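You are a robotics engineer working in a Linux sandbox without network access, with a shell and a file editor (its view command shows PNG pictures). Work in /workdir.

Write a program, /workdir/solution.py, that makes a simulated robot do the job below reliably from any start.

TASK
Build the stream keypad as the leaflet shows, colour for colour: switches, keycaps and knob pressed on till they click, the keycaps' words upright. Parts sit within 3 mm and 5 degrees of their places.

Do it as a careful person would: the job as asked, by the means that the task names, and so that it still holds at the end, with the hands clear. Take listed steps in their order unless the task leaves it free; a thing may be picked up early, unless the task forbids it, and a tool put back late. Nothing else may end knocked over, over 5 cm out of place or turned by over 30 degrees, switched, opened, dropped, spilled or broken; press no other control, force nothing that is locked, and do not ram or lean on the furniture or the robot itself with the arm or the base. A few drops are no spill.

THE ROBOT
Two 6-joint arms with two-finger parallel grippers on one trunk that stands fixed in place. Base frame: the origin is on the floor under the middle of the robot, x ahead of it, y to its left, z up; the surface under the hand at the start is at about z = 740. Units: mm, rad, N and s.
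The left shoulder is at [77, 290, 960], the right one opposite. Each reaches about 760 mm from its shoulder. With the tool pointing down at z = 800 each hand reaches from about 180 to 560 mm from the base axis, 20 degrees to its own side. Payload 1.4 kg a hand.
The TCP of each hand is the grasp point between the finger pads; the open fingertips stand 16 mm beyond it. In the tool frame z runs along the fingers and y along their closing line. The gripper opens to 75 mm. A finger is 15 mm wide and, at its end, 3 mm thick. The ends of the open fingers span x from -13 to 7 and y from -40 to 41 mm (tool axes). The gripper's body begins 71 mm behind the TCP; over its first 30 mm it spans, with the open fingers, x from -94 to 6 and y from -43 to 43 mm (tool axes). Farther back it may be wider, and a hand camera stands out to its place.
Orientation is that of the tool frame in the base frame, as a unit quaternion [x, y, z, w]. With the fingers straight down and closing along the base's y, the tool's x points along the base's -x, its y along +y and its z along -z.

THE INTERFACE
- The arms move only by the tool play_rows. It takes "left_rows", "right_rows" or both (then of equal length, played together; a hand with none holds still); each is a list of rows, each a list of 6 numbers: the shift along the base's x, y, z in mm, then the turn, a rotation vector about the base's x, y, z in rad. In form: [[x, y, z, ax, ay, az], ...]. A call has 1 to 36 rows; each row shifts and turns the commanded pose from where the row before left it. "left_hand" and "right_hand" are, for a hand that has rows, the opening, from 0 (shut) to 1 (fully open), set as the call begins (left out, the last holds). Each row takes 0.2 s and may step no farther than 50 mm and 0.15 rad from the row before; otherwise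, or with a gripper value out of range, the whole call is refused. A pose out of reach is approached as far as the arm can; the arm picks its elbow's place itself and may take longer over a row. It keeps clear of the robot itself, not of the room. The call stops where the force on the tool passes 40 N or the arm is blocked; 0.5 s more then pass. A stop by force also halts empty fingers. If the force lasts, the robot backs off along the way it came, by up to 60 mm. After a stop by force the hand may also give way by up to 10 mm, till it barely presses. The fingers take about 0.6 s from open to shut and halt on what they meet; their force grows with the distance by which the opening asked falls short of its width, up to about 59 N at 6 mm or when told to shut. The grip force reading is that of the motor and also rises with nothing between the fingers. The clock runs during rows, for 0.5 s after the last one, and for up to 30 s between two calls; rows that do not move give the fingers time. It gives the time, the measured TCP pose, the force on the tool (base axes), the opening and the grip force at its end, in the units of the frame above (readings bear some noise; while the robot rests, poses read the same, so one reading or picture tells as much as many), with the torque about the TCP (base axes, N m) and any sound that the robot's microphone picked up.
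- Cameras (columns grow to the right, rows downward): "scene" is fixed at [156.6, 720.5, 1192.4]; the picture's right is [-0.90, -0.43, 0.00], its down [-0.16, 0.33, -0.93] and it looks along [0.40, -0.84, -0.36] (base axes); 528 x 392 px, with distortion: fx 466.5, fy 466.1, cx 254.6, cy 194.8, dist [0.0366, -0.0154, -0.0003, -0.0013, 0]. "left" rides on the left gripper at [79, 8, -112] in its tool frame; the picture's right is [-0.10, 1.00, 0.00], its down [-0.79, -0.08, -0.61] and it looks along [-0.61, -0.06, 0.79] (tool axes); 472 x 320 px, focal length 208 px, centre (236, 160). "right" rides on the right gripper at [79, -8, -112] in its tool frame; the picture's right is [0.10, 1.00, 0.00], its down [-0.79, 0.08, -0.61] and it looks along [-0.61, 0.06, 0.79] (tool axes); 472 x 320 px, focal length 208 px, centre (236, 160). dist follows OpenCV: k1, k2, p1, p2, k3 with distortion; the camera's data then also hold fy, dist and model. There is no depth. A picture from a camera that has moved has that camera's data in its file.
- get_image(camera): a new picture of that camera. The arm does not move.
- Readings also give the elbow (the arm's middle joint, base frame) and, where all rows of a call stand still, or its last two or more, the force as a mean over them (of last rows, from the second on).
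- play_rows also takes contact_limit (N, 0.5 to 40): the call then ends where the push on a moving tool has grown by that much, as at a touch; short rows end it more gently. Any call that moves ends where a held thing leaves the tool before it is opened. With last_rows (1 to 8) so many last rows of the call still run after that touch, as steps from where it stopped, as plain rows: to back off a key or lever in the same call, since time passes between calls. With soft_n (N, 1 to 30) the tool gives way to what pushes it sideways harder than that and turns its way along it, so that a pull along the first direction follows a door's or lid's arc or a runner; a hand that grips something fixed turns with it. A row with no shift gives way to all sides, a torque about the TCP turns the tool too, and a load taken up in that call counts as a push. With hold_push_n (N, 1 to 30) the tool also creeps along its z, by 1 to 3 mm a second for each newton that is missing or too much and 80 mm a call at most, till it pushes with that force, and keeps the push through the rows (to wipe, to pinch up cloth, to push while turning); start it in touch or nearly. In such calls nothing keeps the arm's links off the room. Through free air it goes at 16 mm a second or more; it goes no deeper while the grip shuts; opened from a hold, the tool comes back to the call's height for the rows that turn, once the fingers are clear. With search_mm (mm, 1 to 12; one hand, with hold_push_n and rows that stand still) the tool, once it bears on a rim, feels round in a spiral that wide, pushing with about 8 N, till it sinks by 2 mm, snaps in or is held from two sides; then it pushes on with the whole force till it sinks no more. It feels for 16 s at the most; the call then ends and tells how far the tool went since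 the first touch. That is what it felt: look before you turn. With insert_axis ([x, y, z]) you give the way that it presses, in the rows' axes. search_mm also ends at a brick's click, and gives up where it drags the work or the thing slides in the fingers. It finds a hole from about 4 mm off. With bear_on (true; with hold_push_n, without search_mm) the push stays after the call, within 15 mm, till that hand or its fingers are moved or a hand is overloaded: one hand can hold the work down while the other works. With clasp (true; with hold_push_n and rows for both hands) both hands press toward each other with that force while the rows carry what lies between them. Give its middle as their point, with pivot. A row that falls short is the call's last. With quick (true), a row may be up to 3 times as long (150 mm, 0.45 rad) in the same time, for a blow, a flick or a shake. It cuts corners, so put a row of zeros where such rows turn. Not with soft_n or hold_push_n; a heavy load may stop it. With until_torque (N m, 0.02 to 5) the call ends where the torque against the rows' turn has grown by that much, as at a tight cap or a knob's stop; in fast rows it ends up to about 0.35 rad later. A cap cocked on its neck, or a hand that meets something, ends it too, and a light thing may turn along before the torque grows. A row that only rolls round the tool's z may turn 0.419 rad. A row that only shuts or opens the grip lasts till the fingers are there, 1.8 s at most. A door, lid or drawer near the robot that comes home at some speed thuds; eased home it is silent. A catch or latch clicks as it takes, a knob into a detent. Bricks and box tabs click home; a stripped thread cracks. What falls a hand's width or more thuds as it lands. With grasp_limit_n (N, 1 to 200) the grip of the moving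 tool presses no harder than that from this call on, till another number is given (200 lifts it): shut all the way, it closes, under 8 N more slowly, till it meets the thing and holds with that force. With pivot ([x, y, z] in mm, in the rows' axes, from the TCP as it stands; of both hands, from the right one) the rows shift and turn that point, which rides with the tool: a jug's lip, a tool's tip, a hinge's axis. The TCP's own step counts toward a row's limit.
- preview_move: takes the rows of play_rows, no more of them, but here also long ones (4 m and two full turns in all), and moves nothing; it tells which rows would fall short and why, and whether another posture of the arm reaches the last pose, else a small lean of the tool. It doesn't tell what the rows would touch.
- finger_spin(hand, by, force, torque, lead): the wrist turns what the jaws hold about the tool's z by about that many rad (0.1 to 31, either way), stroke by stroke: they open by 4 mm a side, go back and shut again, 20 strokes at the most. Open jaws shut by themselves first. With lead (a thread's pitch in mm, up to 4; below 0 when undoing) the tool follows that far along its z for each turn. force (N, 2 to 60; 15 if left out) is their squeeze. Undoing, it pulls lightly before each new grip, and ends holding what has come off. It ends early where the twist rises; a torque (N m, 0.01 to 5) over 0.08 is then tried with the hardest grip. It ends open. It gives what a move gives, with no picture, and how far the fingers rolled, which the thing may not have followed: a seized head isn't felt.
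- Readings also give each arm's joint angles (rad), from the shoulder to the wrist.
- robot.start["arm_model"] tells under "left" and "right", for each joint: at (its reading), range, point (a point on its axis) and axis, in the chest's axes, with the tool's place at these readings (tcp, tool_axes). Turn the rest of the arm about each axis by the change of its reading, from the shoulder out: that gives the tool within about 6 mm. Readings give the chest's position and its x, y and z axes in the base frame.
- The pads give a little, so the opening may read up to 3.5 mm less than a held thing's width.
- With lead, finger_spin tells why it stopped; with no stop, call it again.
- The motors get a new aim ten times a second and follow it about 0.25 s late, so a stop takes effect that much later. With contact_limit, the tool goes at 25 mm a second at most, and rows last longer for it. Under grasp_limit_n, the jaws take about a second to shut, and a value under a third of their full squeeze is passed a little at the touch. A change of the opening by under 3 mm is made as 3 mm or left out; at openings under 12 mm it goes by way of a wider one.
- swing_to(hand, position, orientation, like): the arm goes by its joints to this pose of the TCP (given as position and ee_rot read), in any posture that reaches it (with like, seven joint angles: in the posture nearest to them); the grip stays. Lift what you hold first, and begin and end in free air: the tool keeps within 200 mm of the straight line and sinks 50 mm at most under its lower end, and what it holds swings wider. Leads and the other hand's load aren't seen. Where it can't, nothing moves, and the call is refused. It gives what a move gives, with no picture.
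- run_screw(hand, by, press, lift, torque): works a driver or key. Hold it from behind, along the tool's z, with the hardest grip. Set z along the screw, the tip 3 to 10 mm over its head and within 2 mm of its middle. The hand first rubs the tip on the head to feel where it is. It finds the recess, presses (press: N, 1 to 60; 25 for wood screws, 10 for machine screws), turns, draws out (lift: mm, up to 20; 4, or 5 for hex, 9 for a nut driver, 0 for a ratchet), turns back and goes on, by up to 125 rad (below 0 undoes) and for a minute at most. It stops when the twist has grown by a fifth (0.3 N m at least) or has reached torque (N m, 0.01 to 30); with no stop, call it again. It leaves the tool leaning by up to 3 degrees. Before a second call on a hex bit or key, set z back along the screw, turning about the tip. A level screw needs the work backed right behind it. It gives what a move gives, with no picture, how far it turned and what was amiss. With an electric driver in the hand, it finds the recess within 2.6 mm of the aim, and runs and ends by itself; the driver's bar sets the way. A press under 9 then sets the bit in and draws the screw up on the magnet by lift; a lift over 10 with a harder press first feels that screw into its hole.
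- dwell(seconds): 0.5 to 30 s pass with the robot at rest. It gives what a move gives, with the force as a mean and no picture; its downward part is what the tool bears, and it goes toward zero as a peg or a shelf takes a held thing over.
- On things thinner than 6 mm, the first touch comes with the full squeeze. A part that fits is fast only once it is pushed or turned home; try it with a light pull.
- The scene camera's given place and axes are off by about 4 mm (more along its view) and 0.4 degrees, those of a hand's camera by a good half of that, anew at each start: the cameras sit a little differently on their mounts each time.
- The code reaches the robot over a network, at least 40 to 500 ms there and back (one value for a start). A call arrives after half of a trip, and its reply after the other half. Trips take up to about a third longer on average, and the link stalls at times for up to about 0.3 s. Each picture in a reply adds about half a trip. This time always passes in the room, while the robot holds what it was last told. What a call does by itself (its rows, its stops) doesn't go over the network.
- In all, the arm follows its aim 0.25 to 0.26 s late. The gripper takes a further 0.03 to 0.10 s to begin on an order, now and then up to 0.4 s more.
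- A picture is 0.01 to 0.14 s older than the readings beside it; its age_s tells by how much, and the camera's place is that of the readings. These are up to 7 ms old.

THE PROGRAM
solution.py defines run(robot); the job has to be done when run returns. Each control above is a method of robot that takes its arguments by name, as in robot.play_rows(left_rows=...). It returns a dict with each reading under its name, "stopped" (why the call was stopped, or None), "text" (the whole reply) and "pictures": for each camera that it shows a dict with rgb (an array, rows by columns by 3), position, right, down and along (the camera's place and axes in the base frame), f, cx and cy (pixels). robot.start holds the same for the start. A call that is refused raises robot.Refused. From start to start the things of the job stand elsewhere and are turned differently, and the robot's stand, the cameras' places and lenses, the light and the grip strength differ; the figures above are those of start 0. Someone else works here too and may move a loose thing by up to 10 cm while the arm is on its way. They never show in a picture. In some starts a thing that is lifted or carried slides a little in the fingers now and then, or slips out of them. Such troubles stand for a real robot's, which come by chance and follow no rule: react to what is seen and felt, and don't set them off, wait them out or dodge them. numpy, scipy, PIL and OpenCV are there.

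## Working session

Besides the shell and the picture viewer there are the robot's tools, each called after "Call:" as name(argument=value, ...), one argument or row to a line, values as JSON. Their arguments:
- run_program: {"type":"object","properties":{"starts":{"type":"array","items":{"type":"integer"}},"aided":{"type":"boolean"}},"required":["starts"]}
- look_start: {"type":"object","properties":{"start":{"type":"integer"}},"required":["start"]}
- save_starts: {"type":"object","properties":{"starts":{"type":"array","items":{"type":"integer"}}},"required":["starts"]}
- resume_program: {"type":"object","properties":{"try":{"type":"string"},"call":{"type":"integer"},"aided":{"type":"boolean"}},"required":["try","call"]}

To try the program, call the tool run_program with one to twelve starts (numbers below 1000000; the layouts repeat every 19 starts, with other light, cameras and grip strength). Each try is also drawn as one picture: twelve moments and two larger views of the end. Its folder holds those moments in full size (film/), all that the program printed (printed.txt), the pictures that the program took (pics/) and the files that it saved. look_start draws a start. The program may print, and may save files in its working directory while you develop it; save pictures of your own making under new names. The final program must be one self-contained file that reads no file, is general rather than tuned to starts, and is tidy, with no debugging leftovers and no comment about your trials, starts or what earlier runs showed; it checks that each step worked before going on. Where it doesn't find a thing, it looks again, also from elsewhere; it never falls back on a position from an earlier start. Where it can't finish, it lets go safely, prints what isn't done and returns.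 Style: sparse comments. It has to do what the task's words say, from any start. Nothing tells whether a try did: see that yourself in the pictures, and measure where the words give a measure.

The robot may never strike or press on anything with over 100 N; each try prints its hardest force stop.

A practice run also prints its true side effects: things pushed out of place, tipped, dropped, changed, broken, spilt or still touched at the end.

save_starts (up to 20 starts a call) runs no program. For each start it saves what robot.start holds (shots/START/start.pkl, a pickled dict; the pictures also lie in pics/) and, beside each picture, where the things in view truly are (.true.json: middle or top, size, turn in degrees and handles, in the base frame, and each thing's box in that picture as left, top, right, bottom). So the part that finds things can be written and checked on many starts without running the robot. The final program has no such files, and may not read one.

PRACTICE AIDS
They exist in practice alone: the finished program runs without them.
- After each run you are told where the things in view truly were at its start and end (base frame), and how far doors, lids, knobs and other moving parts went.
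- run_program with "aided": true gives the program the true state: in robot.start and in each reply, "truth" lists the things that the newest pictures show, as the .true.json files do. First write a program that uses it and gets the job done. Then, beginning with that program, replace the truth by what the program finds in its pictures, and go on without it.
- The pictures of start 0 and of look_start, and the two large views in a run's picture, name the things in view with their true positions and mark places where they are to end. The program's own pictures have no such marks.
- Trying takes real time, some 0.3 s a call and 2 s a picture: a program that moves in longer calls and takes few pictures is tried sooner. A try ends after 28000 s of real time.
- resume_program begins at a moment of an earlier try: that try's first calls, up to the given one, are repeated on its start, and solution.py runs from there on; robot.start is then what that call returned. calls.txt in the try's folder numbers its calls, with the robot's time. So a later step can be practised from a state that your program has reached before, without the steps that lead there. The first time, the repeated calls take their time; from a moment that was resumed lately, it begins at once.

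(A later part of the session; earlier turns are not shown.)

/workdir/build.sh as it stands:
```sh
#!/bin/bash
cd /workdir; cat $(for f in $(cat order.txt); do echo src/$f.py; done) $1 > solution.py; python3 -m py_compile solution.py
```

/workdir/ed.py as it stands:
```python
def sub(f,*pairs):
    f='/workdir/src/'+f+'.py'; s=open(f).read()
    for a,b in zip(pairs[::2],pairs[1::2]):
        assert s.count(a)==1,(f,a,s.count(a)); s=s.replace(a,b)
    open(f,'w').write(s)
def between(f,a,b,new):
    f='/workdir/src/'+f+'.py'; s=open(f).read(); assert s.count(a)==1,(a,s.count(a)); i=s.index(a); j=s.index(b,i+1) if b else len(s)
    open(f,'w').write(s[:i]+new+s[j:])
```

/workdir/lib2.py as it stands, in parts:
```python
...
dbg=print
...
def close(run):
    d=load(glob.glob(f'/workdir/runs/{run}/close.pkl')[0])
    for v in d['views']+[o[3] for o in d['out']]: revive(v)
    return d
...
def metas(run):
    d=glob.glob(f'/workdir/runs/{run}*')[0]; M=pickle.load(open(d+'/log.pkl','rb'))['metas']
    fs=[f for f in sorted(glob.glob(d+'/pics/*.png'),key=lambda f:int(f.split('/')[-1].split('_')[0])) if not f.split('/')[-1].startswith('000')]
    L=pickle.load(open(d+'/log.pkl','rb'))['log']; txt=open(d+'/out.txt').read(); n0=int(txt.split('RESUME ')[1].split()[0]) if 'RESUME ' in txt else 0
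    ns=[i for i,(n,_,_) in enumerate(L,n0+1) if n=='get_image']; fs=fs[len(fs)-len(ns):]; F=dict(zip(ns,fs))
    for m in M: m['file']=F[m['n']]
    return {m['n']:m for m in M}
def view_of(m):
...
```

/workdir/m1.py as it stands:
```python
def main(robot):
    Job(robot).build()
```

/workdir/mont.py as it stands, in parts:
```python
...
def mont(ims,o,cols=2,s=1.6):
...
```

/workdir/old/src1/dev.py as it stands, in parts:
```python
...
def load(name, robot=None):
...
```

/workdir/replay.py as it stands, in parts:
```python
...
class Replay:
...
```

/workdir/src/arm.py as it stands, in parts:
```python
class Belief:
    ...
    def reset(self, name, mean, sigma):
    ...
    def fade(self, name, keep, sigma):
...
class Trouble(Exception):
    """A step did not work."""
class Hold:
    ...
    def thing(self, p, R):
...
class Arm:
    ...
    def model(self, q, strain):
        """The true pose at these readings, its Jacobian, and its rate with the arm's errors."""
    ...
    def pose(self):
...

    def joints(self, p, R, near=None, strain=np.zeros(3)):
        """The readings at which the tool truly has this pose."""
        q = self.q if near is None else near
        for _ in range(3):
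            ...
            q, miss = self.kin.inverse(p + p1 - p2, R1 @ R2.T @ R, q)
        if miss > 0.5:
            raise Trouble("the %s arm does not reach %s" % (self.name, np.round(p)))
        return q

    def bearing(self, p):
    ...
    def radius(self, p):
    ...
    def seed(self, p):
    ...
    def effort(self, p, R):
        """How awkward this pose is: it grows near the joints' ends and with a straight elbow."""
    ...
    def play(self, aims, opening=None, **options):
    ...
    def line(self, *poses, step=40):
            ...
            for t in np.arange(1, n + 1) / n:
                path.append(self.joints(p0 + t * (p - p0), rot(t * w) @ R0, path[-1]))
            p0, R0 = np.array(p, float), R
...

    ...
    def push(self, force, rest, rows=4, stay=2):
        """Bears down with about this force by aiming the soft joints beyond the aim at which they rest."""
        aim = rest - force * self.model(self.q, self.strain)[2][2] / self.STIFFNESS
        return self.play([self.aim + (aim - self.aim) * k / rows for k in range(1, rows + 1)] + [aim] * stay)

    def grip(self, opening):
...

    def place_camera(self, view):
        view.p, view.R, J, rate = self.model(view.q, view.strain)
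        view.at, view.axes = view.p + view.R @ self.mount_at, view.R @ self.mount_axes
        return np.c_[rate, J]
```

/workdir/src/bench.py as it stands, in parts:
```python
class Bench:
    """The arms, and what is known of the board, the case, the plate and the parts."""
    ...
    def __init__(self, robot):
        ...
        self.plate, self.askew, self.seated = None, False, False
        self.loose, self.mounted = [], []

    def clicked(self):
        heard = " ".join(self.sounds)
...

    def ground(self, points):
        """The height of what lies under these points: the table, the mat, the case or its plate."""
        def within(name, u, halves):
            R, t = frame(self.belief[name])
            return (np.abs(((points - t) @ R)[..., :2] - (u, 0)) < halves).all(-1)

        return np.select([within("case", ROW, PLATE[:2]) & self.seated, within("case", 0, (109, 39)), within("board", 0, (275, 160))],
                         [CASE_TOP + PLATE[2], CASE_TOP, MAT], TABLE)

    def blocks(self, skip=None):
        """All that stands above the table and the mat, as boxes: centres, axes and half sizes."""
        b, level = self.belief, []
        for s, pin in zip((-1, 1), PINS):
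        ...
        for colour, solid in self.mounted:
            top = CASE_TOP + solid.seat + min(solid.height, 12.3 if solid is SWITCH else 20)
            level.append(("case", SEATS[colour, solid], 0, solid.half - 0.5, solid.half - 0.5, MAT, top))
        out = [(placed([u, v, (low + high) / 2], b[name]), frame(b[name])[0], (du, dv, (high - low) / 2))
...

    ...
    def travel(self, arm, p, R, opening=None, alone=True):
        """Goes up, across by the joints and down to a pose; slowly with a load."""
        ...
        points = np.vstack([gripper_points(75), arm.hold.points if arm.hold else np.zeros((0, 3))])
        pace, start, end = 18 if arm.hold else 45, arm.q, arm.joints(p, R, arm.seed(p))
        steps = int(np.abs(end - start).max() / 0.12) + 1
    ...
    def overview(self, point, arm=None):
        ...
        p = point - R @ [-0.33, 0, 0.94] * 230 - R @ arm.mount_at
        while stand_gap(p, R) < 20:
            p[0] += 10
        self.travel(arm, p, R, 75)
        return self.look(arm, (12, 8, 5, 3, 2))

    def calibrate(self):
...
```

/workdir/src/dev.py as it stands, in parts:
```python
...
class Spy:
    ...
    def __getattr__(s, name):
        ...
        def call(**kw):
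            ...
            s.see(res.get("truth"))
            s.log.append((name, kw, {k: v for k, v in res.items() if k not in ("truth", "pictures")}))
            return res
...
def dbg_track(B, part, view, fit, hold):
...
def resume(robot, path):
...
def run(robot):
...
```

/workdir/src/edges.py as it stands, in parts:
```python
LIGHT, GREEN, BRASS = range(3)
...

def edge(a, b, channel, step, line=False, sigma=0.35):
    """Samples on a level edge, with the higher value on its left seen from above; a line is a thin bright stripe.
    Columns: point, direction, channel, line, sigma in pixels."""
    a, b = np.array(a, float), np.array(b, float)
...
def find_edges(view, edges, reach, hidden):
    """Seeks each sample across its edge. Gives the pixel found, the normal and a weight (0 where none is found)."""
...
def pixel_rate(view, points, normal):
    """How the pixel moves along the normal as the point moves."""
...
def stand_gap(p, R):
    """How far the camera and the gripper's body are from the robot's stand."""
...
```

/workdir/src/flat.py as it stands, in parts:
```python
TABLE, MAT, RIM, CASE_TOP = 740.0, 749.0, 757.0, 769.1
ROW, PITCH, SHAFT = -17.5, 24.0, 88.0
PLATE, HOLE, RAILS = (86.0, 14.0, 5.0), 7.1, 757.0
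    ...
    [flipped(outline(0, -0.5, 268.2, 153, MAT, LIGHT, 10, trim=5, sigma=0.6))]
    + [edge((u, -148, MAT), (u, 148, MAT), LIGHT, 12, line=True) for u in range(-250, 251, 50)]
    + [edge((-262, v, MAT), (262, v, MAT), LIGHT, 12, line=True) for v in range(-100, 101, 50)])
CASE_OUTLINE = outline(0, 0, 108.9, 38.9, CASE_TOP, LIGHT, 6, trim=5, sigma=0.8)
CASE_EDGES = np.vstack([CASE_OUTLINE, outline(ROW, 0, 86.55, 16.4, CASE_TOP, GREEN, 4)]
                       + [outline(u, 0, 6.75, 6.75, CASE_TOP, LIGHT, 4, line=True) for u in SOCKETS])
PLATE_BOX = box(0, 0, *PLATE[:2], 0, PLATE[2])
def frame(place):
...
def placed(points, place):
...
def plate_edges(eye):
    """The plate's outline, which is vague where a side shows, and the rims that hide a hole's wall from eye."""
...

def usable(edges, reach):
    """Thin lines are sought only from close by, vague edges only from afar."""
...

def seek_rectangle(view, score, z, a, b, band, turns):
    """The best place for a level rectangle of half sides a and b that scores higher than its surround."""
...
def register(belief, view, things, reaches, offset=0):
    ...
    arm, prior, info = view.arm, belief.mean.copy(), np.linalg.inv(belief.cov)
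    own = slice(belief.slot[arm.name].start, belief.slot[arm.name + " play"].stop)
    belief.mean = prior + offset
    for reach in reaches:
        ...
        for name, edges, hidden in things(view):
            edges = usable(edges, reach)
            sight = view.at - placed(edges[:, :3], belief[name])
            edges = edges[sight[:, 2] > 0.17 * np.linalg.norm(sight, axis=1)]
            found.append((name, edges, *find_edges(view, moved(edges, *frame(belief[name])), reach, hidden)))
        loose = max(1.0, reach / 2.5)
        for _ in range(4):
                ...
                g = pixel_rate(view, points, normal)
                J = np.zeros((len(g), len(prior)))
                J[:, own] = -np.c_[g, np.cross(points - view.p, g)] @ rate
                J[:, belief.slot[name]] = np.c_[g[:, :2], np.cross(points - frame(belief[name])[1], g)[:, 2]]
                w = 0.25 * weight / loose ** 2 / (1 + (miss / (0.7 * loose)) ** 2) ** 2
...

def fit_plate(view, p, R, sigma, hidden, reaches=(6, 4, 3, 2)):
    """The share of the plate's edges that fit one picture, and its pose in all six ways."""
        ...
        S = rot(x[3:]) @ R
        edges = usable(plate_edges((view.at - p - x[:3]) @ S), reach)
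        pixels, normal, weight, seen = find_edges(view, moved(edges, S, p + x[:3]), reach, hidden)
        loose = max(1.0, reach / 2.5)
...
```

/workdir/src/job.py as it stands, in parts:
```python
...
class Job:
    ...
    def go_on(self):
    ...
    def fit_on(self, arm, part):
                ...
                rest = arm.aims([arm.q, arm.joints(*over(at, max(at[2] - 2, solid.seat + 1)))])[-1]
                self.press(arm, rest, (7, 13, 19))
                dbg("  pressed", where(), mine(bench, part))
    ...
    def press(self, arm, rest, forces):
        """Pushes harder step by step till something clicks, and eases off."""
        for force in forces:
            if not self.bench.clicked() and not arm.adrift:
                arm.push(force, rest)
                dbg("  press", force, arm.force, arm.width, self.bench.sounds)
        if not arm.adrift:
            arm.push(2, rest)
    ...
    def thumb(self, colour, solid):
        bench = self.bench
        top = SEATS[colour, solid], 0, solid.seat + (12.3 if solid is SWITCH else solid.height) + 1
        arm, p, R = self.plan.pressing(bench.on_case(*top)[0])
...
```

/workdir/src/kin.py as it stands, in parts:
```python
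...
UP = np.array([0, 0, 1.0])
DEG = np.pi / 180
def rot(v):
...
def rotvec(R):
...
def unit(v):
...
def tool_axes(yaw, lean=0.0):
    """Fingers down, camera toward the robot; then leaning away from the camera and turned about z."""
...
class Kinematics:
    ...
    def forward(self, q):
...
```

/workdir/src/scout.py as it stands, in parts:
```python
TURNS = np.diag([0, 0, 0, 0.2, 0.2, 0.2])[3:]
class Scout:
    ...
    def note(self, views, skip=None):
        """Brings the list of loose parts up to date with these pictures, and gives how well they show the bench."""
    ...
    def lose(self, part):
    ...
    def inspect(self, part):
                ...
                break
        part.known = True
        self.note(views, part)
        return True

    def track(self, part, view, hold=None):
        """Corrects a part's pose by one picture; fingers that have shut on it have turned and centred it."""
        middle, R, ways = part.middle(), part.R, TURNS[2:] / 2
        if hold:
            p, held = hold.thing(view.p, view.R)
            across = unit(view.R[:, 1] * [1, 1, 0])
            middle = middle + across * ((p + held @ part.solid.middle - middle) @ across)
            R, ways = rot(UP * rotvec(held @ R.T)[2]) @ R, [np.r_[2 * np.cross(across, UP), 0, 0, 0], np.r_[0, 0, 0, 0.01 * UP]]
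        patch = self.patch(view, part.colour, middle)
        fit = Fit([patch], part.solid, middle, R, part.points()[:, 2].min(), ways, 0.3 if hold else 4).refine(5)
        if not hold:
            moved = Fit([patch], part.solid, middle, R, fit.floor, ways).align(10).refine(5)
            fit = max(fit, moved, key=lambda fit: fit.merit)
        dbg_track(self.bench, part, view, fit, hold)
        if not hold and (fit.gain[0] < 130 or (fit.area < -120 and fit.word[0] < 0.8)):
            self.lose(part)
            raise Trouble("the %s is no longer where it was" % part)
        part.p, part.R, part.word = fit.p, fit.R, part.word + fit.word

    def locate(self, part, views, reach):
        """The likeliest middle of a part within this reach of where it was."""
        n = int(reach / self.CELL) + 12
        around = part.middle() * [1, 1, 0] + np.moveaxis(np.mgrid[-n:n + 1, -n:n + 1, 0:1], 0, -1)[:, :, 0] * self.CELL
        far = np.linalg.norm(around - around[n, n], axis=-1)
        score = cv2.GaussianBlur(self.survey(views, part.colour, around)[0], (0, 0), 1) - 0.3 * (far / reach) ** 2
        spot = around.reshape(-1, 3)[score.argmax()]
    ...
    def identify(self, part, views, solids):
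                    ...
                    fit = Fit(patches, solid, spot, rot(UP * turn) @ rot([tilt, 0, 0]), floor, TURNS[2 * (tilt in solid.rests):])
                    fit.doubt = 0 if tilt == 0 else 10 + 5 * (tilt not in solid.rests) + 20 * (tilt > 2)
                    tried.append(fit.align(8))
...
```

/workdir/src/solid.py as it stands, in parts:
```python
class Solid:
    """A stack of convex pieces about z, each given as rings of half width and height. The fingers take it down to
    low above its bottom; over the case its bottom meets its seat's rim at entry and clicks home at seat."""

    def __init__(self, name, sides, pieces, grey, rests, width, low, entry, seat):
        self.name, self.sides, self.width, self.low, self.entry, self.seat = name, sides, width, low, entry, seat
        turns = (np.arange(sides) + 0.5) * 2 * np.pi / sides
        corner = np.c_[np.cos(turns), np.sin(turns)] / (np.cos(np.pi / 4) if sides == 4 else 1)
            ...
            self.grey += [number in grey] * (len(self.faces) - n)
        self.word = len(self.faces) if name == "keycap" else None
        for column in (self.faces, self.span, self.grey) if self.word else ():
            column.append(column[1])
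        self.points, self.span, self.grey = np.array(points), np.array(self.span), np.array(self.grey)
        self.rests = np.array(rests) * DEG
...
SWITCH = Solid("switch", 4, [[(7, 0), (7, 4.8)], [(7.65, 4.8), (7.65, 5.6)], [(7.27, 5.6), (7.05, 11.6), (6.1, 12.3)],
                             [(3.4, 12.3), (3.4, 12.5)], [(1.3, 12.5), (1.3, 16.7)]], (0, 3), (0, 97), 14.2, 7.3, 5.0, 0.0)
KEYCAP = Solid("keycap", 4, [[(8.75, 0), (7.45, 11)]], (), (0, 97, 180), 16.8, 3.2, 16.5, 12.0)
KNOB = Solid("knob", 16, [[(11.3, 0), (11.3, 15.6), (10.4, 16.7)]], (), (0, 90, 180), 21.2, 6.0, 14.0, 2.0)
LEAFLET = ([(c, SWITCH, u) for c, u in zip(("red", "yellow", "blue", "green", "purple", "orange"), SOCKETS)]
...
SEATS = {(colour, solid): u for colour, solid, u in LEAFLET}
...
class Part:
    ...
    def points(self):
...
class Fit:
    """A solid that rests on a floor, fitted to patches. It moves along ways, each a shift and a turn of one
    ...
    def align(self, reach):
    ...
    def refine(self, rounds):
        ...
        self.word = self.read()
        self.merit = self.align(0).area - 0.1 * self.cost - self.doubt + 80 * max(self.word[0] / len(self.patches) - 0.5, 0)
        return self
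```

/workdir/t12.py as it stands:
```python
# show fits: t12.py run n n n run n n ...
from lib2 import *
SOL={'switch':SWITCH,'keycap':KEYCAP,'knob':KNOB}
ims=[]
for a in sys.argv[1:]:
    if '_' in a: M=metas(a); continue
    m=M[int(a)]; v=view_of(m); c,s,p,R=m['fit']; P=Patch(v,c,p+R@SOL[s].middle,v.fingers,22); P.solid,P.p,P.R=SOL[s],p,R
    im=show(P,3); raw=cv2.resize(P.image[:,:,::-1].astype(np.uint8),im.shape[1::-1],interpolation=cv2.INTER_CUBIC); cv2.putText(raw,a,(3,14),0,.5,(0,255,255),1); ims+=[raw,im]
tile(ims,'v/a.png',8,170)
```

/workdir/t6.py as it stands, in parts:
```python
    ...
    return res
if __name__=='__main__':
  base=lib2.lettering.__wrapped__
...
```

```bash
cd /workdir && awk '$1>=655 && $1<=700' runs/047_start2/out.txt | cut -c1-230; python3 t12.py 047_start2 $(awk '$1>=655 && $1<=681 && ($2=="seen" || $2=="track"){print $1}' runs/047_start2/out.txt)
```

```text
657   hover 12 [-1.4  0.2 -2.6] [-2.4  1.3  1. ]
659   hover 7 [-0.8  0.4 -0.8] [-1.8  0.7  1.3]
661   press 8 [-0.5  0.1 11.1] 7.5 []
662   press 14 [-0.6  0.1 16.7] 7.5 []
663   press 20 [-0.7 -0.3 23. ] 7.5 ['snap']
665 MOUNTED blue keycap ['snap'] TRUE du 0 dv 0 h 12 yaw 0 tilt 0
665 CKPT bluekeycap 665 cpu 95
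667   seen yellow keycap left [450.9 106.9 744.7] areas [506.] gains [1326.] margin 121 [ 1.4 -0.   0.2 -0. ] | ERR [0.3 0.7 0.3] dyaw 1 tilt 32/31
669   seen yellow keycap left [451.1 107.  744.7] areas [508. 385.] gains [1343.  909.] margin 94 [ 2.7 -0.   0.3 -0. ] | ERR [0.7 0.7 0.4] dyaw 1 tilt 32/31
669 plan yellow keycap cost 2.0 left direct opening 27.5 hold [-2.6 -0.  21.6] tool z [ 0.7 -0.4 -0.7] yaw -30
671   track [ 0.8 -0.9  0. ] -0.6 area 382 gain 1173 [ 1.4 -0.   0.1 -0. ] [(115, 101), (59, 32)] | ERR [1.7 0.2 0.4] dyaw 0 tilt 32/31
673   track [ 0.9 -0.3  0. ] 1.3 area 344 gain 1070 [ 1.2 -0.   0.2 -0. ] [(46, 39), (0, 0)] | ERR [ 2.6 -0.1  0.4] dyaw 2 tilt 32/31
673   hover 24 [ 3.2 -0.4  4.2] [-0.9 -0.6  1.9]
675   track [ 1.2 -0.6  0. ] -0.1 area 324 gain 1055 [ 1.1 -0.   0.1 -0. ] [(27, 23), (0, 0)] | ERR [ 3.7 -0.7  0.4] dyaw 1 tilt 32/31
675   hover 18 [ 1.1 -0.1  1.3] [-0.1 -1.6  2.3]
677   track [0.3 0.1 0. ] 1.4 area 332 gain 1050 [ 1.2 -0.   0.1 -0. ] [(29, 24), (0, 0)] | ERR [ 4.1 -0.6  0.4] dyaw 3 tilt 32/31
677   hover 18 [ 0.2 -0.1  0.3] [-0.2 -0.8  1.9]
678   at part [-0.9  0.1 -1.1] [-0.2 -0.5  1.9]
679   gripped 16.9 [ 0.2 -0.6  2.1]
680   track [ 3.2 -1.9  0. ] -0.1 area 174 gain 850 [ 0.8 -0.   0.1 -0. ] [(0, 0), (0, 0)] | ERR [ 7.2 -2.5 -0.6] dyaw 2 tilt 32/32
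680   hold [-5.4 -0.2 23.7] planned [-2.6 -0.  21.6] turn [ 0.1  0.1 -0.3] {'board': (0, 0), 'case': (0, 0)}
680   lost yellow [457.5 103.5 744.7]
686   hover 12 [-2.8 -0.4 -2.4] [ 0.6 -1.3  1.4]
688   hover 6 [-0.4  1.4 -0.4] [-0.1 -1.4  1.5]
690   hover 6 [-0.6 -0.3 -0.2] [-0.6 -0.3  1.7]
691   landed [ 0.1  0.1 14.6] [-0.8 -1.   1.4]
693   touch [0.  0.2] [-0.4 -0.4 12.8] [-4.8  2.4  7.9] 16.9 {'board': (283, 263), 'case': (107, 64)} TRUE du -0 dv -4 h 16 yaw 0 tilt 2 []
694   press 7 [ 0.9 -0.4  5.2] 16.9 []
695   press 13 [ 3.2 -2.1  9.2] 16.9 []
696   press 19 [ 2.4 -2.  15.1] 16.9 []
697   pressed [ 0.3 -1.7 15.5] TRUE du -1 dv -7 h 17 yaw 0 tilt 11
```

View /workdir/v/a.png

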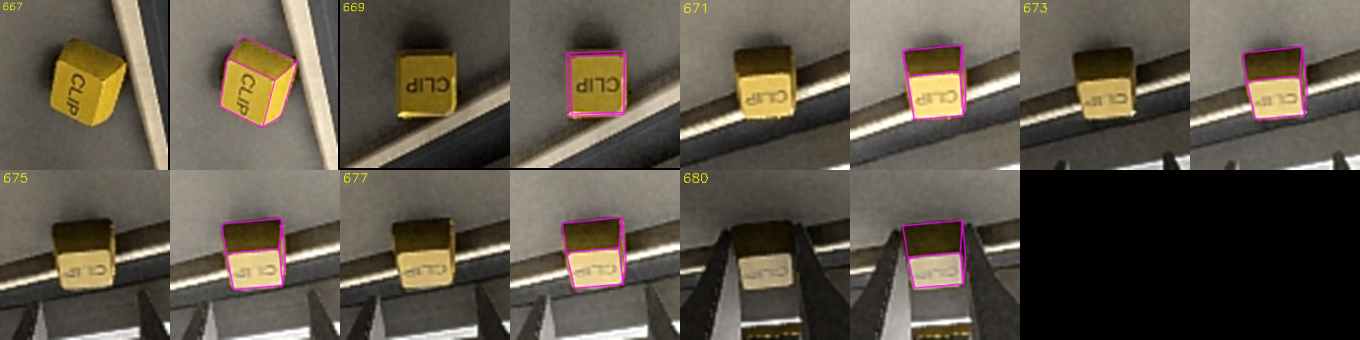

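```bash
cd /workdir && awk '$1>=1205 && $1<=1240' runs/042_start0/out.txt | cut -c1-170 | head -24; cat > t20.py <<'EOF'
from lib2 import *
st=pickle.load(open('shots/0/start.pkl','rb'))
class Rb: start=st
B=Bench(Rb()); a=B.arms[0]
for x in (520,470):
  for y in (150,100,50,0,-50):
    row=[]
    for lean in (0,9,17,25,33,41):
        R=tool_axes(0,lean*DEG); p=np.array([x,y,798.])
        try:
            q=a.joints(p,R,a.seed(p)); J=a.kin.forward(q)[2]
            F=max(f for f in range(60) if np.linalg.norm(a.kin.forward(q-f*J[2]/a.STIFFNESS)[0]-p)<130)
            row.append('%d(%.0f)'%(F,F*abs(J[2,1])/1000))
        except Trouble: row.append('  -   ')
    print(x,y,*row)
print(a.kin.lo,a.kin.hi)
EOF
python3 t20.py
```

```text
1205   hover 12 [ -1.1  -0.9 -11.5] [0.3 0.1 0.7]
1207   hover 6 [-1.4 -0.2 -8.4] [-1.   0.2  5.4]
1209   hover 6 [-1.2 -0.3 -8.3] [-0.8  1.2  6. ]
1211   hover 6 [-1.5 -0.3 -8.3] [-0.8  1.5  4.5]
1213   hover 6 [-1.4 -0.5 -8.3] [-1.7  0.5  5.3]
1214   landed [ 0.  -0.6  1.7] [-1.4  1.3  9.2]
1216   touch [0. 0.] [-0.1 -0.5  2.4] [-1.5  1.3 14.6] 14.2 {'board': (304, 267), 'case': (177, 125)} TRUE du 2 dv 0 h 2 yaw 91 tilt 3 
1217   press 7 [-4.2 -2.8 12.7] 14.2 
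1218   press 13 [-1.6 -0.9 18. ] 14.2 
1219   press 19 [-1.5 -0.9 22.8] 14.2 
1220   pressed [-1.  -0.4  3.2] TRUE du 2 dv 0 h 2 yaw 90 tilt 2
1223   landed [-0.5 -0.   2.6] [-2.2  1.   8.5]
1225   touch [0.  1.2] [-0.1 -0.6  2.5] [-3.2 -0.1 13.3] 14.2 {'board': (304, 257), 'case': (177, 124)} TRUE du 2 dv 0 h 2 yaw 91 tilt 2 
1226   press 7 [-1.9 -0.8 12.2] 14.2 
1227   press 13 [-1.7 -0.9 17.9] 14.2 
1228   press 19 [-2.6 -1.3 23. ] 14.2 
1229   pressed [0.2 0.5 3.4] TRUE du 1 dv 0 h 2 yaw 90 tilt 2
1232   landed [-0.5  0.5  3.8] [-2.5 -0.2  9.1]
1234   touch [0.  1.5] [ 0.1 -0.6  2.5] [-2.7  0.1 14.2] 14.2 {'board': (305, 251), 'case': (177, 125)} TRUE du 2 dv 0 h 2 yaw 91 tilt 2 
1235   press 7 [-2.  -0.9 13.2] 14.2 
1236   press 13 [-2.2 -1.1 17.8] 14.2 
1237   press 19 [-2.  -0.6 23.1] 14.2 
1238   pressed [-0.2  0.1  3.4] TRUE du 1 dv -1 h 2 yaw 90 tilt 2
520 150 36(17) 34(16) 29(13) 25(12) 21(10) 18(8)
520 100   -    32(15) 28(13) 24(12) 21(10) 18(9)
520 50   -    30(15) 27(14) 23(12) 20(10) 18(9)
520 0   -      -    26(14) 22(12) 20(11) 17(9)
520 -50   -      -      -    21(12) 19(11) 17(9)
470 150 44(18) 40(17) 34(14) 28(12) 23(10) 20(8)
470 100 40(17) 37(16) 32(14) 27(12) 23(10) 20(9)
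470 50 37(17) 34(16) 30(14) 26(12) 22(10) 20(9)
470 0   -    32(16) 28(14) 25(12) 22(11) 19(9)
470 -50   -      -    26(14) 23(12) 21(11) 19(10)
[-2.6 -1.5  0.  -1.5  0.  -2.1] [3.  2.1 3.1 1.5 3.1 2.1]
```

```bash
cd /workdir && cat t9.py par.sh; grep -h "seen .* keycap" runs/04[0127]_*/out.txt | grep "tilt 0/0" | python3 -c "
import sys,re,numpy as np
o={}
for l in sys.stdin:
    b=re.findall(r'\[([^\]]*)\]',l); n=len(b[1].split()); w=[float(x) for x in b[3].split()] if len(b)>4 else None
    if w and len(w)==4: o.setdefault(l.split()[2],[]).append(w[0]/n)
for c,v in o.items(): print(c,len(v),np.round(np.percentile(v,[0,5,25,50,100]),2))"
```

```text
from data import *
ALL=[]; out=[]; ims=[]
def trueR(t): return rot(UP*t['yaw'])
for run in [RUNS[int(i)] for i in sys.argv[1].split(',')]:
    M=dataset(run)
    for k in M[0]['true']:
        ms=[m for m in M if m.get('inspect')==k]
        if len(ms)<2: continue
        t=ms[-1]['true'][k]
        if np.linalg.norm(t['c']-M[0]['true'][k]['c'])>15: continue
        V=[view_of(m) for m in ms]; S=Scout(bench_of(ms[-1]),None); part=Part(k[0],t['c']+[3,-3,-8]); t0=time.time()
        F=S.identify(part,V,[s for c,s in SEATS if c==k[0]]); f=F[0]; val=lambda f:-f.merit
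        other=[val(g)-val(f) for g in F if g.solid is not f.solid][:1] or [99]
        alt=[val(g)-val(f) for g in F if g.solid is f.solid and g.R[:,2]@f.R[:,2]<0.9][:1] or [99]
        tilt=np.arccos(np.clip(f.R[2,2],-1,1))/DEG; dy=(heading(f.R[:,0])-t['yaw'])/DEG; dy=(dy+45)%90-45 if k[1]!='keycap' else (dy+180)%360-180
        ok=f.solid.name==k[1] and abs(tilt-t['tilt'])<8 and (k[1]=='knob' or t['tilt']>2 or abs(dy)<5)
        e=f.p+f.R@f.solid.middle-t['c']
        out.append((other[0],alt[0],abs(dy)*(k[1]!='knob' and t['tilt']<2),np.linalg.norm(e[:2])))
        ALL.append((run,k,t,[(g.solid.name,g.R,g.p,g.doubt,g.area,g.cost,g.word[0],g.merit) for g in F]))
        if not ok or t['tilt']>2 or min(other[0],alt[0])<12 or (k[1]=='keycap' and f.word[0]-f.word[1:].max()<0.6):
            print('OK ' if ok else 'BAD',run,k,f.solid.name,'tilt %.0f/%.0f dyaw %.0f'%(tilt,t['tilt'],dy),e,f.word*10,'other %.0f alt %.0f cost %.0f area %.0f %.1fs'%(other[0],alt[0],f.cost,f.area,time.time()-t0),flush=True)
            for P,(p,R) in zip(f.patches,f.poses): P.solid,P.p,P.R=f.solid,p,R; ims.append(show(P,3))
print(np.percentile(out,[1,5,25,50,95,99],axis=0).T.round(2).tolist())
pickle.dump(ims,open(f'/tmp/ims{sys.argv[2]}.pkl','wb'))
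pickle.dump(ALL,open(f'/tmp/all{sys.argv[2]}.pkl','wb'))
python3 $1 $2 0 > /tmp/a.txt 2>&1 & python3 $1 $3 1 > /tmp/b.txt 2>&1; wait; cat /tmp/a.txt /tmp/b.txt
python3 -c "
from lib2 import *
I=pickle.load(open('/tmp/ims0.pkl','rb'))+pickle.load(open('/tmp/ims1.pkl','rb')); tile(I[:60],'v/a.png',10,150)"
green 14 [1.6  1.63 1.7  2.02 2.3 ]
orange 14 [0.8  0.8  0.9  1.05 2.1 ]
white 6 [1.3  1.32 1.42 1.58 2.  ]
red 8 [1.8  1.82 1.89 1.95 2.55]
blue 10 [1.8  1.8  1.81 2.15 2.6 ]
yellow 10 [1.3  1.39 1.51 1.55 1.7 ]
```

```bash
cd /workdir && cp -r src src_047 && cat data.py && cat > e1.py <<'EOF'
from ed import *
# thin lines are sought from farther where they lie far apart in the picture
sub('edges','''def edge(a, b, channel, step, line=False, sigma=0.35):
    """Samples on a level edge, with the higher value on its left seen from above; a line is a thin bright stripe.
    Columns: point, direction, channel, line, sigma in pixels."""''','''def edge(a, b, channel, step, line=0, sigma=0.35):
    """Samples on a level edge, with the higher value on its left seen from above, or on a thin bright stripe that
    lies line mm from the next. Columns: point, direction, channel, line, sigma in pixels."""''')
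sub('flat','(u, 148, MAT), LIGHT, 12, line=True)','(u, 148, MAT), LIGHT, 12, line=50)','(262, v, MAT), LIGHT, 12, line=True)','(262, v, MAT), LIGHT, 12, line=50)',
 'LIGHT, 4, line=True)','LIGHT, 4, line=10)')
between('flat','def usable(','def seek_rectangle','''def usable(view, edges, reach):
    """Thin lines are sought only from close by or where they show far apart, vague edges only from afar."""
    sight = view.at - edges[:, :3]
    apart = edges[:, 7] * view.f[0] * sight[:, 2] / np.linalg.norm(sight, axis=1) / np.linalg.norm(np.cross(sight, edges[:, 3:6]), axis=1)
    return ((edges[:, 7] == 0) | (reach < np.maximum(4.5, apart / 4))) & ((edges[:, 8] < 1.2) | (reach > 2.5))


''')
sub('flat','''            edges = usable(edges, reach)
            sight = view.at - placed(edges[:, :3], belief[name])
            edges = edges[sight[:, 2] > 0.17 * np.linalg.norm(sight, axis=1)]
            found.append((name, edges, *find_edges(view, moved(edges, *frame(belief[name])), reach, hidden)))
''','''            there = moved(edges, *frame(belief[name]))
            sight = view.at - there[:, :3]
            use = usable(view, there, reach) & (sight[:, 2] > 0.17 * np.linalg.norm(sight, axis=1))
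            found.append((name, edges[use], *find_edges(view, there[use], reach, hidden)))
''','''        edges = usable(plate_edges((view.at - p - x[:3]) @ S), reach)
''','''        edges = plate_edges((view.at - p - x[:3]) @ S)
        edges = edges[usable(view, moved(edges, S, p + x[:3]), reach)]
''','''    own = slice(belief.slot[arm.name].start, belief.slot[arm.name + " play"].stop)
    belief.mean = prior + offset''','''    belief.mean = prior + offset''',
'''                J = np.zeros((len(g), len(prior)))
                J[:, own] = -np.c_[g, np.cross(points - view.p, g)] @ rate
''','''                J = -np.c_[g, np.cross(points - view.p, g)] @ rate
''')
sub('flat','def fit_plate(','''def sight_part(belief, view, seen):
    """Corrects the belief by where a picture shows the part that is being taken, and gives the part's place."""
    pixel, rate = view.pixel(seen), view.arm.place_camera(view)
    belief.fade("part", 1, [0.3, 0.3])
    for _ in range(2):
        point = np.r_[belief["part"], seen[2]]
        g, miss = pixel_rate(view, np.array([point, point]), np.eye(2)), view.pixel(point) - pixel
        J = -np.c_[g, np.cross(point - view.p, g)] @ rate
        J[:, belief.slot["part"]] = g[:, :2]
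        spread = J @ belief.cov @ J.T + 0.6 ** 2 * np.eye(2)
        if miss @ np.linalg.solve(spread, miss) < 16:
            break
        belief.reset("part", seen[:2], [20, 20])
    gain = belief.cov @ J.T @ np.linalg.inv(spread)
    belief.mean, belief.cov = belief.mean - gain @ miss, belief.cov - gain @ spread @ gain.T
    view.arm.place_camera(view)
    return np.r_[belief["part"], seen[2]]


def fit_plate(''')
sub('arm','''    def place_camera(self, view):
        view.p, view.R, J, rate = self.model(view.q, view.strain)
        view.at, view.axes = view.p + view.R @ self.mount_at, view.R @ self.mount_axes
        return np.c_[rate, J]''','''    def place_camera(self, view):
        """Puts a picture's camera where it is believed to be, and gives how its tool moves with the belief."""
        view.p, view.R, J, rate = self.model(view.q, view.strain)
        view.at, view.axes = view.p + view.R @ self.mount_at, view.R @ self.mount_axes
        out = np.zeros((6, len(self.belief.mean)))
        out[:, self.belief.slot[self.name]], out[:, self.belief.slot[self.name + " play"]] = rate, J
        return out''',
'def joints(self, p, R, near=None, strain=np.zeros(3)):\n        """The readings at which the tool truly has this pose."""','def joints(self, p, R, near=None, strain=np.zeros(3), short=0.5):\n        """The readings at which the tool truly has this pose, or falls short of it by so much at most."""',
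'if miss > 0.5:','if miss > short:',
'rot(t * w) @ R0, path[-1]))','rot(t * w) @ R0, path[-1], short=60))',
'''        """Bears down with about this force by aiming the soft joints beyond the aim at which they rest."""
        aim = rest - force * self.model(self.q, self.strain)[2][2] / self.STIFFNESS
        return self.play([self.aim + (aim - self.aim) * k / rows for k in range(1, rows + 1)] + [aim] * stay)
''','''        """Bears down by aiming the soft joints beyond the aim at which they rest, but not so far that the arm counts
        as blocked. Tells whether that gave the whole force."""
        give, here = self.model(self.q, self.strain)[2][2] / self.STIFFNESS, self.kin.forward(self.q)[0]
        held = next((f for f in range(force, 0, -1) if np.linalg.norm(self.kin.forward(rest - f * give)[0] - here) < 131), 0)
        aim = rest - held * give
        return self.play([self.aim + (aim - self.aim) * k / rows for k in range(1, rows + 1)] + [aim] * stay) and held == force
''')
sub('bench','arm.q, arm.joints(p, R, arm.seed(p))','arm.q, arm.joints(p, R, arm.seed(p), short=25)',
'''        while stand_gap(p, R) < 20:
            p[0] += 10
        self.travel(arm, p, R, 75)''','''        while stand_gap(p, R) < 20:
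            p[0] += 10
        while arm.radius(p) > 400 and arm.effort(p, R) > 1:
            p -= rot(UP * arm.bearing(p))[:, 0] * 15
        self.travel(arm, p, R, 75)''',
'''        self.loose, self.mounted = [], []
''','''        self.loose, self.mounted = [], []
        self.belief.reset("part", 0, [20, 20])
''')
between('bench','    def ground(','    def blocks(','''    def ground(self, points):
        """The height of what lies under these points."""
        def within(name, u, halves):
            R, t = frame(self.belief[name])
            return (np.abs(((points - t) @ R)[..., :2] - (u, 0)) < halves).all(-1)

        tops = [(within("case", SEATS[colour, solid], solid.half - 1), CASE_TOP + solid.top) for colour, solid in self.mounted[::-1]]
        tops += [(within("case", ROW, PLATE[:2]) & self.seated, CASE_TOP + PLATE[2]), (within("case", 0, (109, 39)), CASE_TOP),
                 (within("board", 0, (275, 160)), MAT)]
        return np.select(*zip(*tops), TABLE)

''')
sub('bench','''            top = CASE_TOP + solid.seat + min(solid.height, 12.3 if solid is SWITCH else 20)
            level.append(("case", SEATS[colour, solid], 0, solid.half - 0.5, solid.half - 0.5, MAT, top))''',
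'''            level.append(("case", SEATS[colour, solid], 0, solid.half - 0.5, solid.half - 0.5, MAT, CASE_TOP + solid.top))''')
sub('solid','''    """A stack of convex pieces about z, each given as rings of half width and height. The fingers take it down to
    low above its bottom; over the case its bottom meets its seat's rim at entry and clicks home at seat."""

    def __init__(self, name, sides, pieces, grey, rests, width, low, entry, seat):
        self.name, self.sides, self.width, self.low, self.entry, self.seat = name, sides, width, low, entry, seat
''','''    """A stack of convex pieces about z, each given as rings of half width and height, with a socket underneath if
    none is grey. The fingers take it down to low above its bottom. Over the case, its bottom meets its seat's rim
    at entry and clicks home at seat, and it then stands up to top."""

    def __init__(self, name, sides, pieces, grey, rests, width, low, entry, seat, top):
        self.name, self.sides, self.width, self.low = name, sides, width, low
        self.entry, self.seat, self.top = entry, seat, top
''','''        self.word = len(self.faces) if name == "keycap" else None
        for column in (self.faces, self.span, self.grey) if self.word else ():
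            column.append(column[1])
''','''        self.socket = None if grey else len(self.faces)
        self.word = len(self.faces) + 1 if name == "keycap" else None
        self.faces += [len(points) + i[::-1]] * (not grey) + self.faces[1:2] * (name == "keycap")
        points += [(*(c * 2.6), 0) for c in corner if not grey]
        for column in (self.span, self.grey):
            column += column[:1] * (len(self.faces) - len(column))
''','14.2, 7.3, 5.0, 0.0)','14.2, 7.3, 5, 0, 12.3)','16.8, 3.2, 16.5, 12.0)','16.8, 3.2, 16.5, 12, 23)','21.2, 6.0, 14.0, 2.0)','21.2, 6, 14, 2, 18.7)',
'''        self.merit = self.align(0).area - 0.1 * self.cost - self.doubt + 80 * max(self.word[0] / len(self.patches) - 0.5, 0)
        return self
''','''        self.merit = self.align(0).area - 0.1 * self.cost - self.doubt + self.marks() / len(self.patches)
        return self

    def marks(self):
        """How much it speaks for this pose that the word and the socket show, or against it that they do not."""
        solid, score = self.solid, 80 * self.word[0]
        for patch, (p, R) in zip(self.patches, self.poses):
            facing = np.clip(unit(patch.view.at - p) @ R[:, 2] * np.array([4, -4]) - 1.2, 0, 1)
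            score -= 40 * facing[0] * (solid is KEYCAP)
            if solid.socket:
                shade = patch.colours[solid.socket, :3].sum() / patch.colours[0, :3].sum()
                score += facing[1] * np.clip(150 * (0.85 - shade), -25, 35)
        return score
''')
sub('scout','20 * (tilt > 2)','10 * (tilt > 2)',
'''        part.known = True
        self.note(views, part)
''','''        part.known = True
        bench.belief.reset("part", part.middle()[:2], [20, 20])
        sight_part(bench.belief, views[-1], part.middle())
        self.note(views, part)
''')
between('scout','    def track(','    def locate(','''    def track(self, part, view, hold=None):
        """Corrects a part's pose by one picture; fingers that have shut on it have turned and centred it."""
        belief, middle, R, ways = self.bench.belief, part.middle(), part.R, TURNS[2:] / 2
        if hold:
            p, held = hold.thing(view.p, view.R)
            across = unit(view.R[:, 1] * [1, 1, 0])
            shift = across * ((p + held @ part.solid.middle - middle) @ across)
            middle = middle + shift
            belief.mean[belief.slot["part"]] += shift[:2]
            belief.fade("part", 1, 0.4 + 2 * np.abs(across[:2]))
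            R, ways = rot(UP * rotvec(held @ R.T)[2]) @ R, [np.r_[3 * np.cross(across, UP), 0, 0, 0], np.r_[0, 0, 0, 0.01 * UP]]
        patch = self.patch(view, part.colour, middle)
        fit = Fit([patch], part.solid, middle, R, part.points()[:, 2].min(), ways, 0.3 if hold else 4).refine(5)
        if not hold:
            moved = Fit([patch], part.solid, middle, R, fit.floor, ways).align(10).refine(5)
            fit = max(fit, moved, key=lambda fit: fit.merit)
        dbg_track(self.bench, part, view, fit, hold)
        if not hold and (fit.gain[0] < 130 or (fit.area < -120 and fit.word[0] < 0.8)):
            self.lose(part)
            raise Trouble("the %s is no longer where it was" % part)
        part.p, part.R, part.word = fit.p, fit.R, part.word + fit.word
        part.p = part.p + sight_part(belief, view, part.middle()) - part.middle()
        dbg("    sighted", part.p - fit.p)

''')
sub('job','''            if not self.bench.clicked() and not arm.adrift:
                arm.push(force, rest)
                dbg("  press", force, arm.force, arm.width, self.bench.sounds)
''','''            if self.bench.clicked():
                break
            whole = arm.push(force, rest)
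            dbg("  press", force, whole, arm.force, arm.width, self.bench.sounds)
            if not whole:
                break
''','self.press(arm, rest, (7, 13, 19))','self.press(arm, rest, (7, 13, 19) if solid is SWITCH else (7, 13, 19, 24))',
'solid.seat + (12.3 if solid is SWITCH else solid.height) + 1','solid.top + 1')
EOF
python3 e1.py && ./build.sh m1.py && cat > rep.py <<'EOF'
# replay of a recorded run: Replay(run, tag) gives a Job at that checkpoint whose robot repeats the recorded replies
from lib2 import *
import lib2
class End(BaseException): pass
class Raw:
    class Refused(Exception): pass
    def __init__(s,run):
        s.d=glob.glob(f'/workdir/runs/{run}')[0]; s.L=pickle.load(open(s.d+'/log.pkl','rb'))['log']; s.M=metas(run); s.n=0; s.stop=1e9
        s.start=pickle.load(open('/workdir/shots/%d/start.pkl'%(int(run.split('start')[1])%19),'rb'))
    def __getattr__(s,name):
        if name.startswith('__'): raise AttributeError(name)
        def call(**kw):
            if s.n>=min(len(s.L),s.stop) or s.L[s.n][0]!=name: raise End(s.n+1,name)
            r=dict(s.L[s.n][2]); s.n+=1
            if name=='get_image':
                m=s.M[s.n]; pic=json.load(open(m['file'][:-4]+'.json')); pic['rgb']=cv2.imread(m['file'])[:,:,::-1].copy()
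                r['pictures']={kw['camera']:pic}; r['truth']=m['truth']
            return r
        return call
def replay(run,tag):
    raw=Raw(run); spy=lib2.SPY=Spy(raw); J=resume(spy,f'{run}/ck_{tag}.pkl'); raw.n=spy.n
    lib2.dbg=lambda *a: print(spy.n,*a)
    if 'part' not in J.bench.belief.slot: J.bench.belief.reset('part',0,[20,20])
    return J,raw
if __name__=='__main__':
    J,raw=replay(sys.argv[1],sys.argv[2]); raw.stop=int(sys.argv[3]) if sys.argv[3:] else 1e9
    try: J.go_on()
    except End as e: print('end',e)
EOF
python3 rep.py 047_start11 near 84 | cut -c1-200; python3 rep.py 047_start2 bluekeycap 693 | cut -c1-200
```

```text
from lib2 import *
RUNS=['040_start%d'%s for s in (0,1,2,3,5,7,8,9,10,11)]+['041_start%d'%s for s in (13,14,15,16,17,18,23,25,31)]
SOL={'switch':SWITCH,'keycap':KEYCAP,'knob':KNOB}
def dataset(run):
    M=list(metas(run).values()); M.sort(key=lambda m:m['n'])
    tb=next(t for m in M for t in truth(m['truth'],'keypad work board'))
    for m in M:
        b=m['places']['board']; d=b[2]-tb['yaw']*DEG; m['true']={}
        for k,t in m['known'].items():
            c=rot([0,0,d])@(np.array(t['centre'])-[*tb['centre'][:2],0])+[b[0],b[1],0]
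            m['true'][k]=dict(c=c,yaw=t['yaw']*DEG+d,tilt=t['tilt'],foot=t['foot_top_z'][0],size=t['size'])
    return M
def bench_of(m):
    B=Bench.__new__(Bench); B.belief=Belief(); B.loose=[]; B.mounted=[(c,SOL[s]) for c,s in m['mounted']]; B.plate,B.plate_low=m['plate']
    for k,v in m['places'].items(): B.belief.reset(k,v,[1,1,1])
    return B
78 case goal [509.7  20.9   1.5] from [517.3  19.5   1.6] []
78 CKPT near 78 cpu 0
78 plate grip left cost 5.3 False lean 53
82   plate 0.77 [-5.7  4.1 -0. ] [0.  0.  0.2] {'board': (86, 78), 'case': (0, 0)}
end (84, 'get_image')
665 CKPT plate 665 cpu 1
667   seen yellow keycap left [450.8 106.9 744.7] areas [506.] gains [1327.] margin 127 [ 1.4 -0.   0.2 -0. ] | ERR [0.3 0.6 0.4] dyaw 1 tilt 32/31
669   seen yellow keycap left [451.1 107.  744.7] areas [508. 385.] gains [1344.  908.] margin 109 [ 2.7 -0.   0.3 -0. ] | ERR [0.7 0.7 0.4] dyaw 1 tilt 32/31
669 plan yellow keycap cost 2.0 left direct opening 27.5 hold [-2.6  0.  21.6] tool z [ 0.7 -0.4 -0.7] yaw -30
671   track [ 0.8 -0.8  0. ] -0.6 area 382 gain 1174 [ 1.4 -0.   0.1 -0. ] [(116, 104), (59, 32)] | ERR [1.6 0.2 0.4] dyaw 0 tilt 32/31
671     sighted [-0.7  0.5 -0. ]
673   track [ 1.5 -0.7  0. ] 1.3 area 341 gain 1060 [ 1.2 -0.   0.2 -0. ] [(46, 39), (0, 0)] | ERR [ 2.4 -0.1  0.4] dyaw 2 tilt 32/31
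673     sighted [-1.3  0.7  0. ]
673   hover 24 [ 4.4 -1.2  4. ] [-0.9 -0.6  1.9]
675   track [ 2.3 -1.2  0. ] -0.1 area 319 gain 1037 [ 1.1 -0.   0.1 -0. ] [(29, 25), (0, 0)] | ERR [ 3.4 -0.5  0.4] dyaw 1 tilt 32/31
675     sighted [-2.1  1.2 -0. ]
675   hover 18 [ 3.2 -1.4  1. ] [-0.1 -1.6  2.3]
677   track [ 2.2 -1.   0. ] 1.2 area 322 gain 1017 [ 1.2 -0.   0.1 -0. ] [(29, 24), (0, 0)] | ERR [ 3.5 -0.3  0.4] dyaw 3 tilt 32/31
677     sighted [-1.9  1.1  0. ]
677   hover 18 [ 2.4 -1.4  0. ] [-0.2 -0.8  1.9]
end (679, 'get_image')
```

```bash
cd /workdir && python3 - <<'EOF'
from lib2 import *
ims=[]
for run in ('047_start0','047_start12','047_start2','042_start4'):
    M=metas(run); c=[]
    for n in sorted(M):
        m=M[n]
        if len(m['mounted']) in (6,7,9,12) and not m['hold']:
            v=view_of(m); P=m['places']['case']; px=v.pixel(placed([[-90,0,775],[60,0,775]],P))
            if (px>5).all() and px[:,0].max()<467 and px[:,1].max()<190: c.append((np.linalg.norm(v.at-placed([ROW,0,775],P))/max(v.at[2]-775,1)*100+np.linalg.norm(v.at-placed([ROW,0,775],P)),n,px))
    c.sort(key=lambda t:t[0])
    for _,n,px in (c[:1]+c[len(c)//4:][:1]):
        v=view_of(M[n]); q=px.mean(0).astype(int); im=cv2.copyMakeBorder(v.rgb[:,:,::-1],60,60,130,130,0)[q[1]:q[1]+120,q[0]:q[0]+260]
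        im=cv2.resize(im,None,fx=2.6,fy=2.6,interpolation=cv2.INTER_CUBIC); cv2.putText(im,run+' %d'%n,(3,14),0,.5,(0,255,255),1); ims.append(im)
mont(ims,'v/a.png',2,1)
EOF
```

```text
(no output)
```

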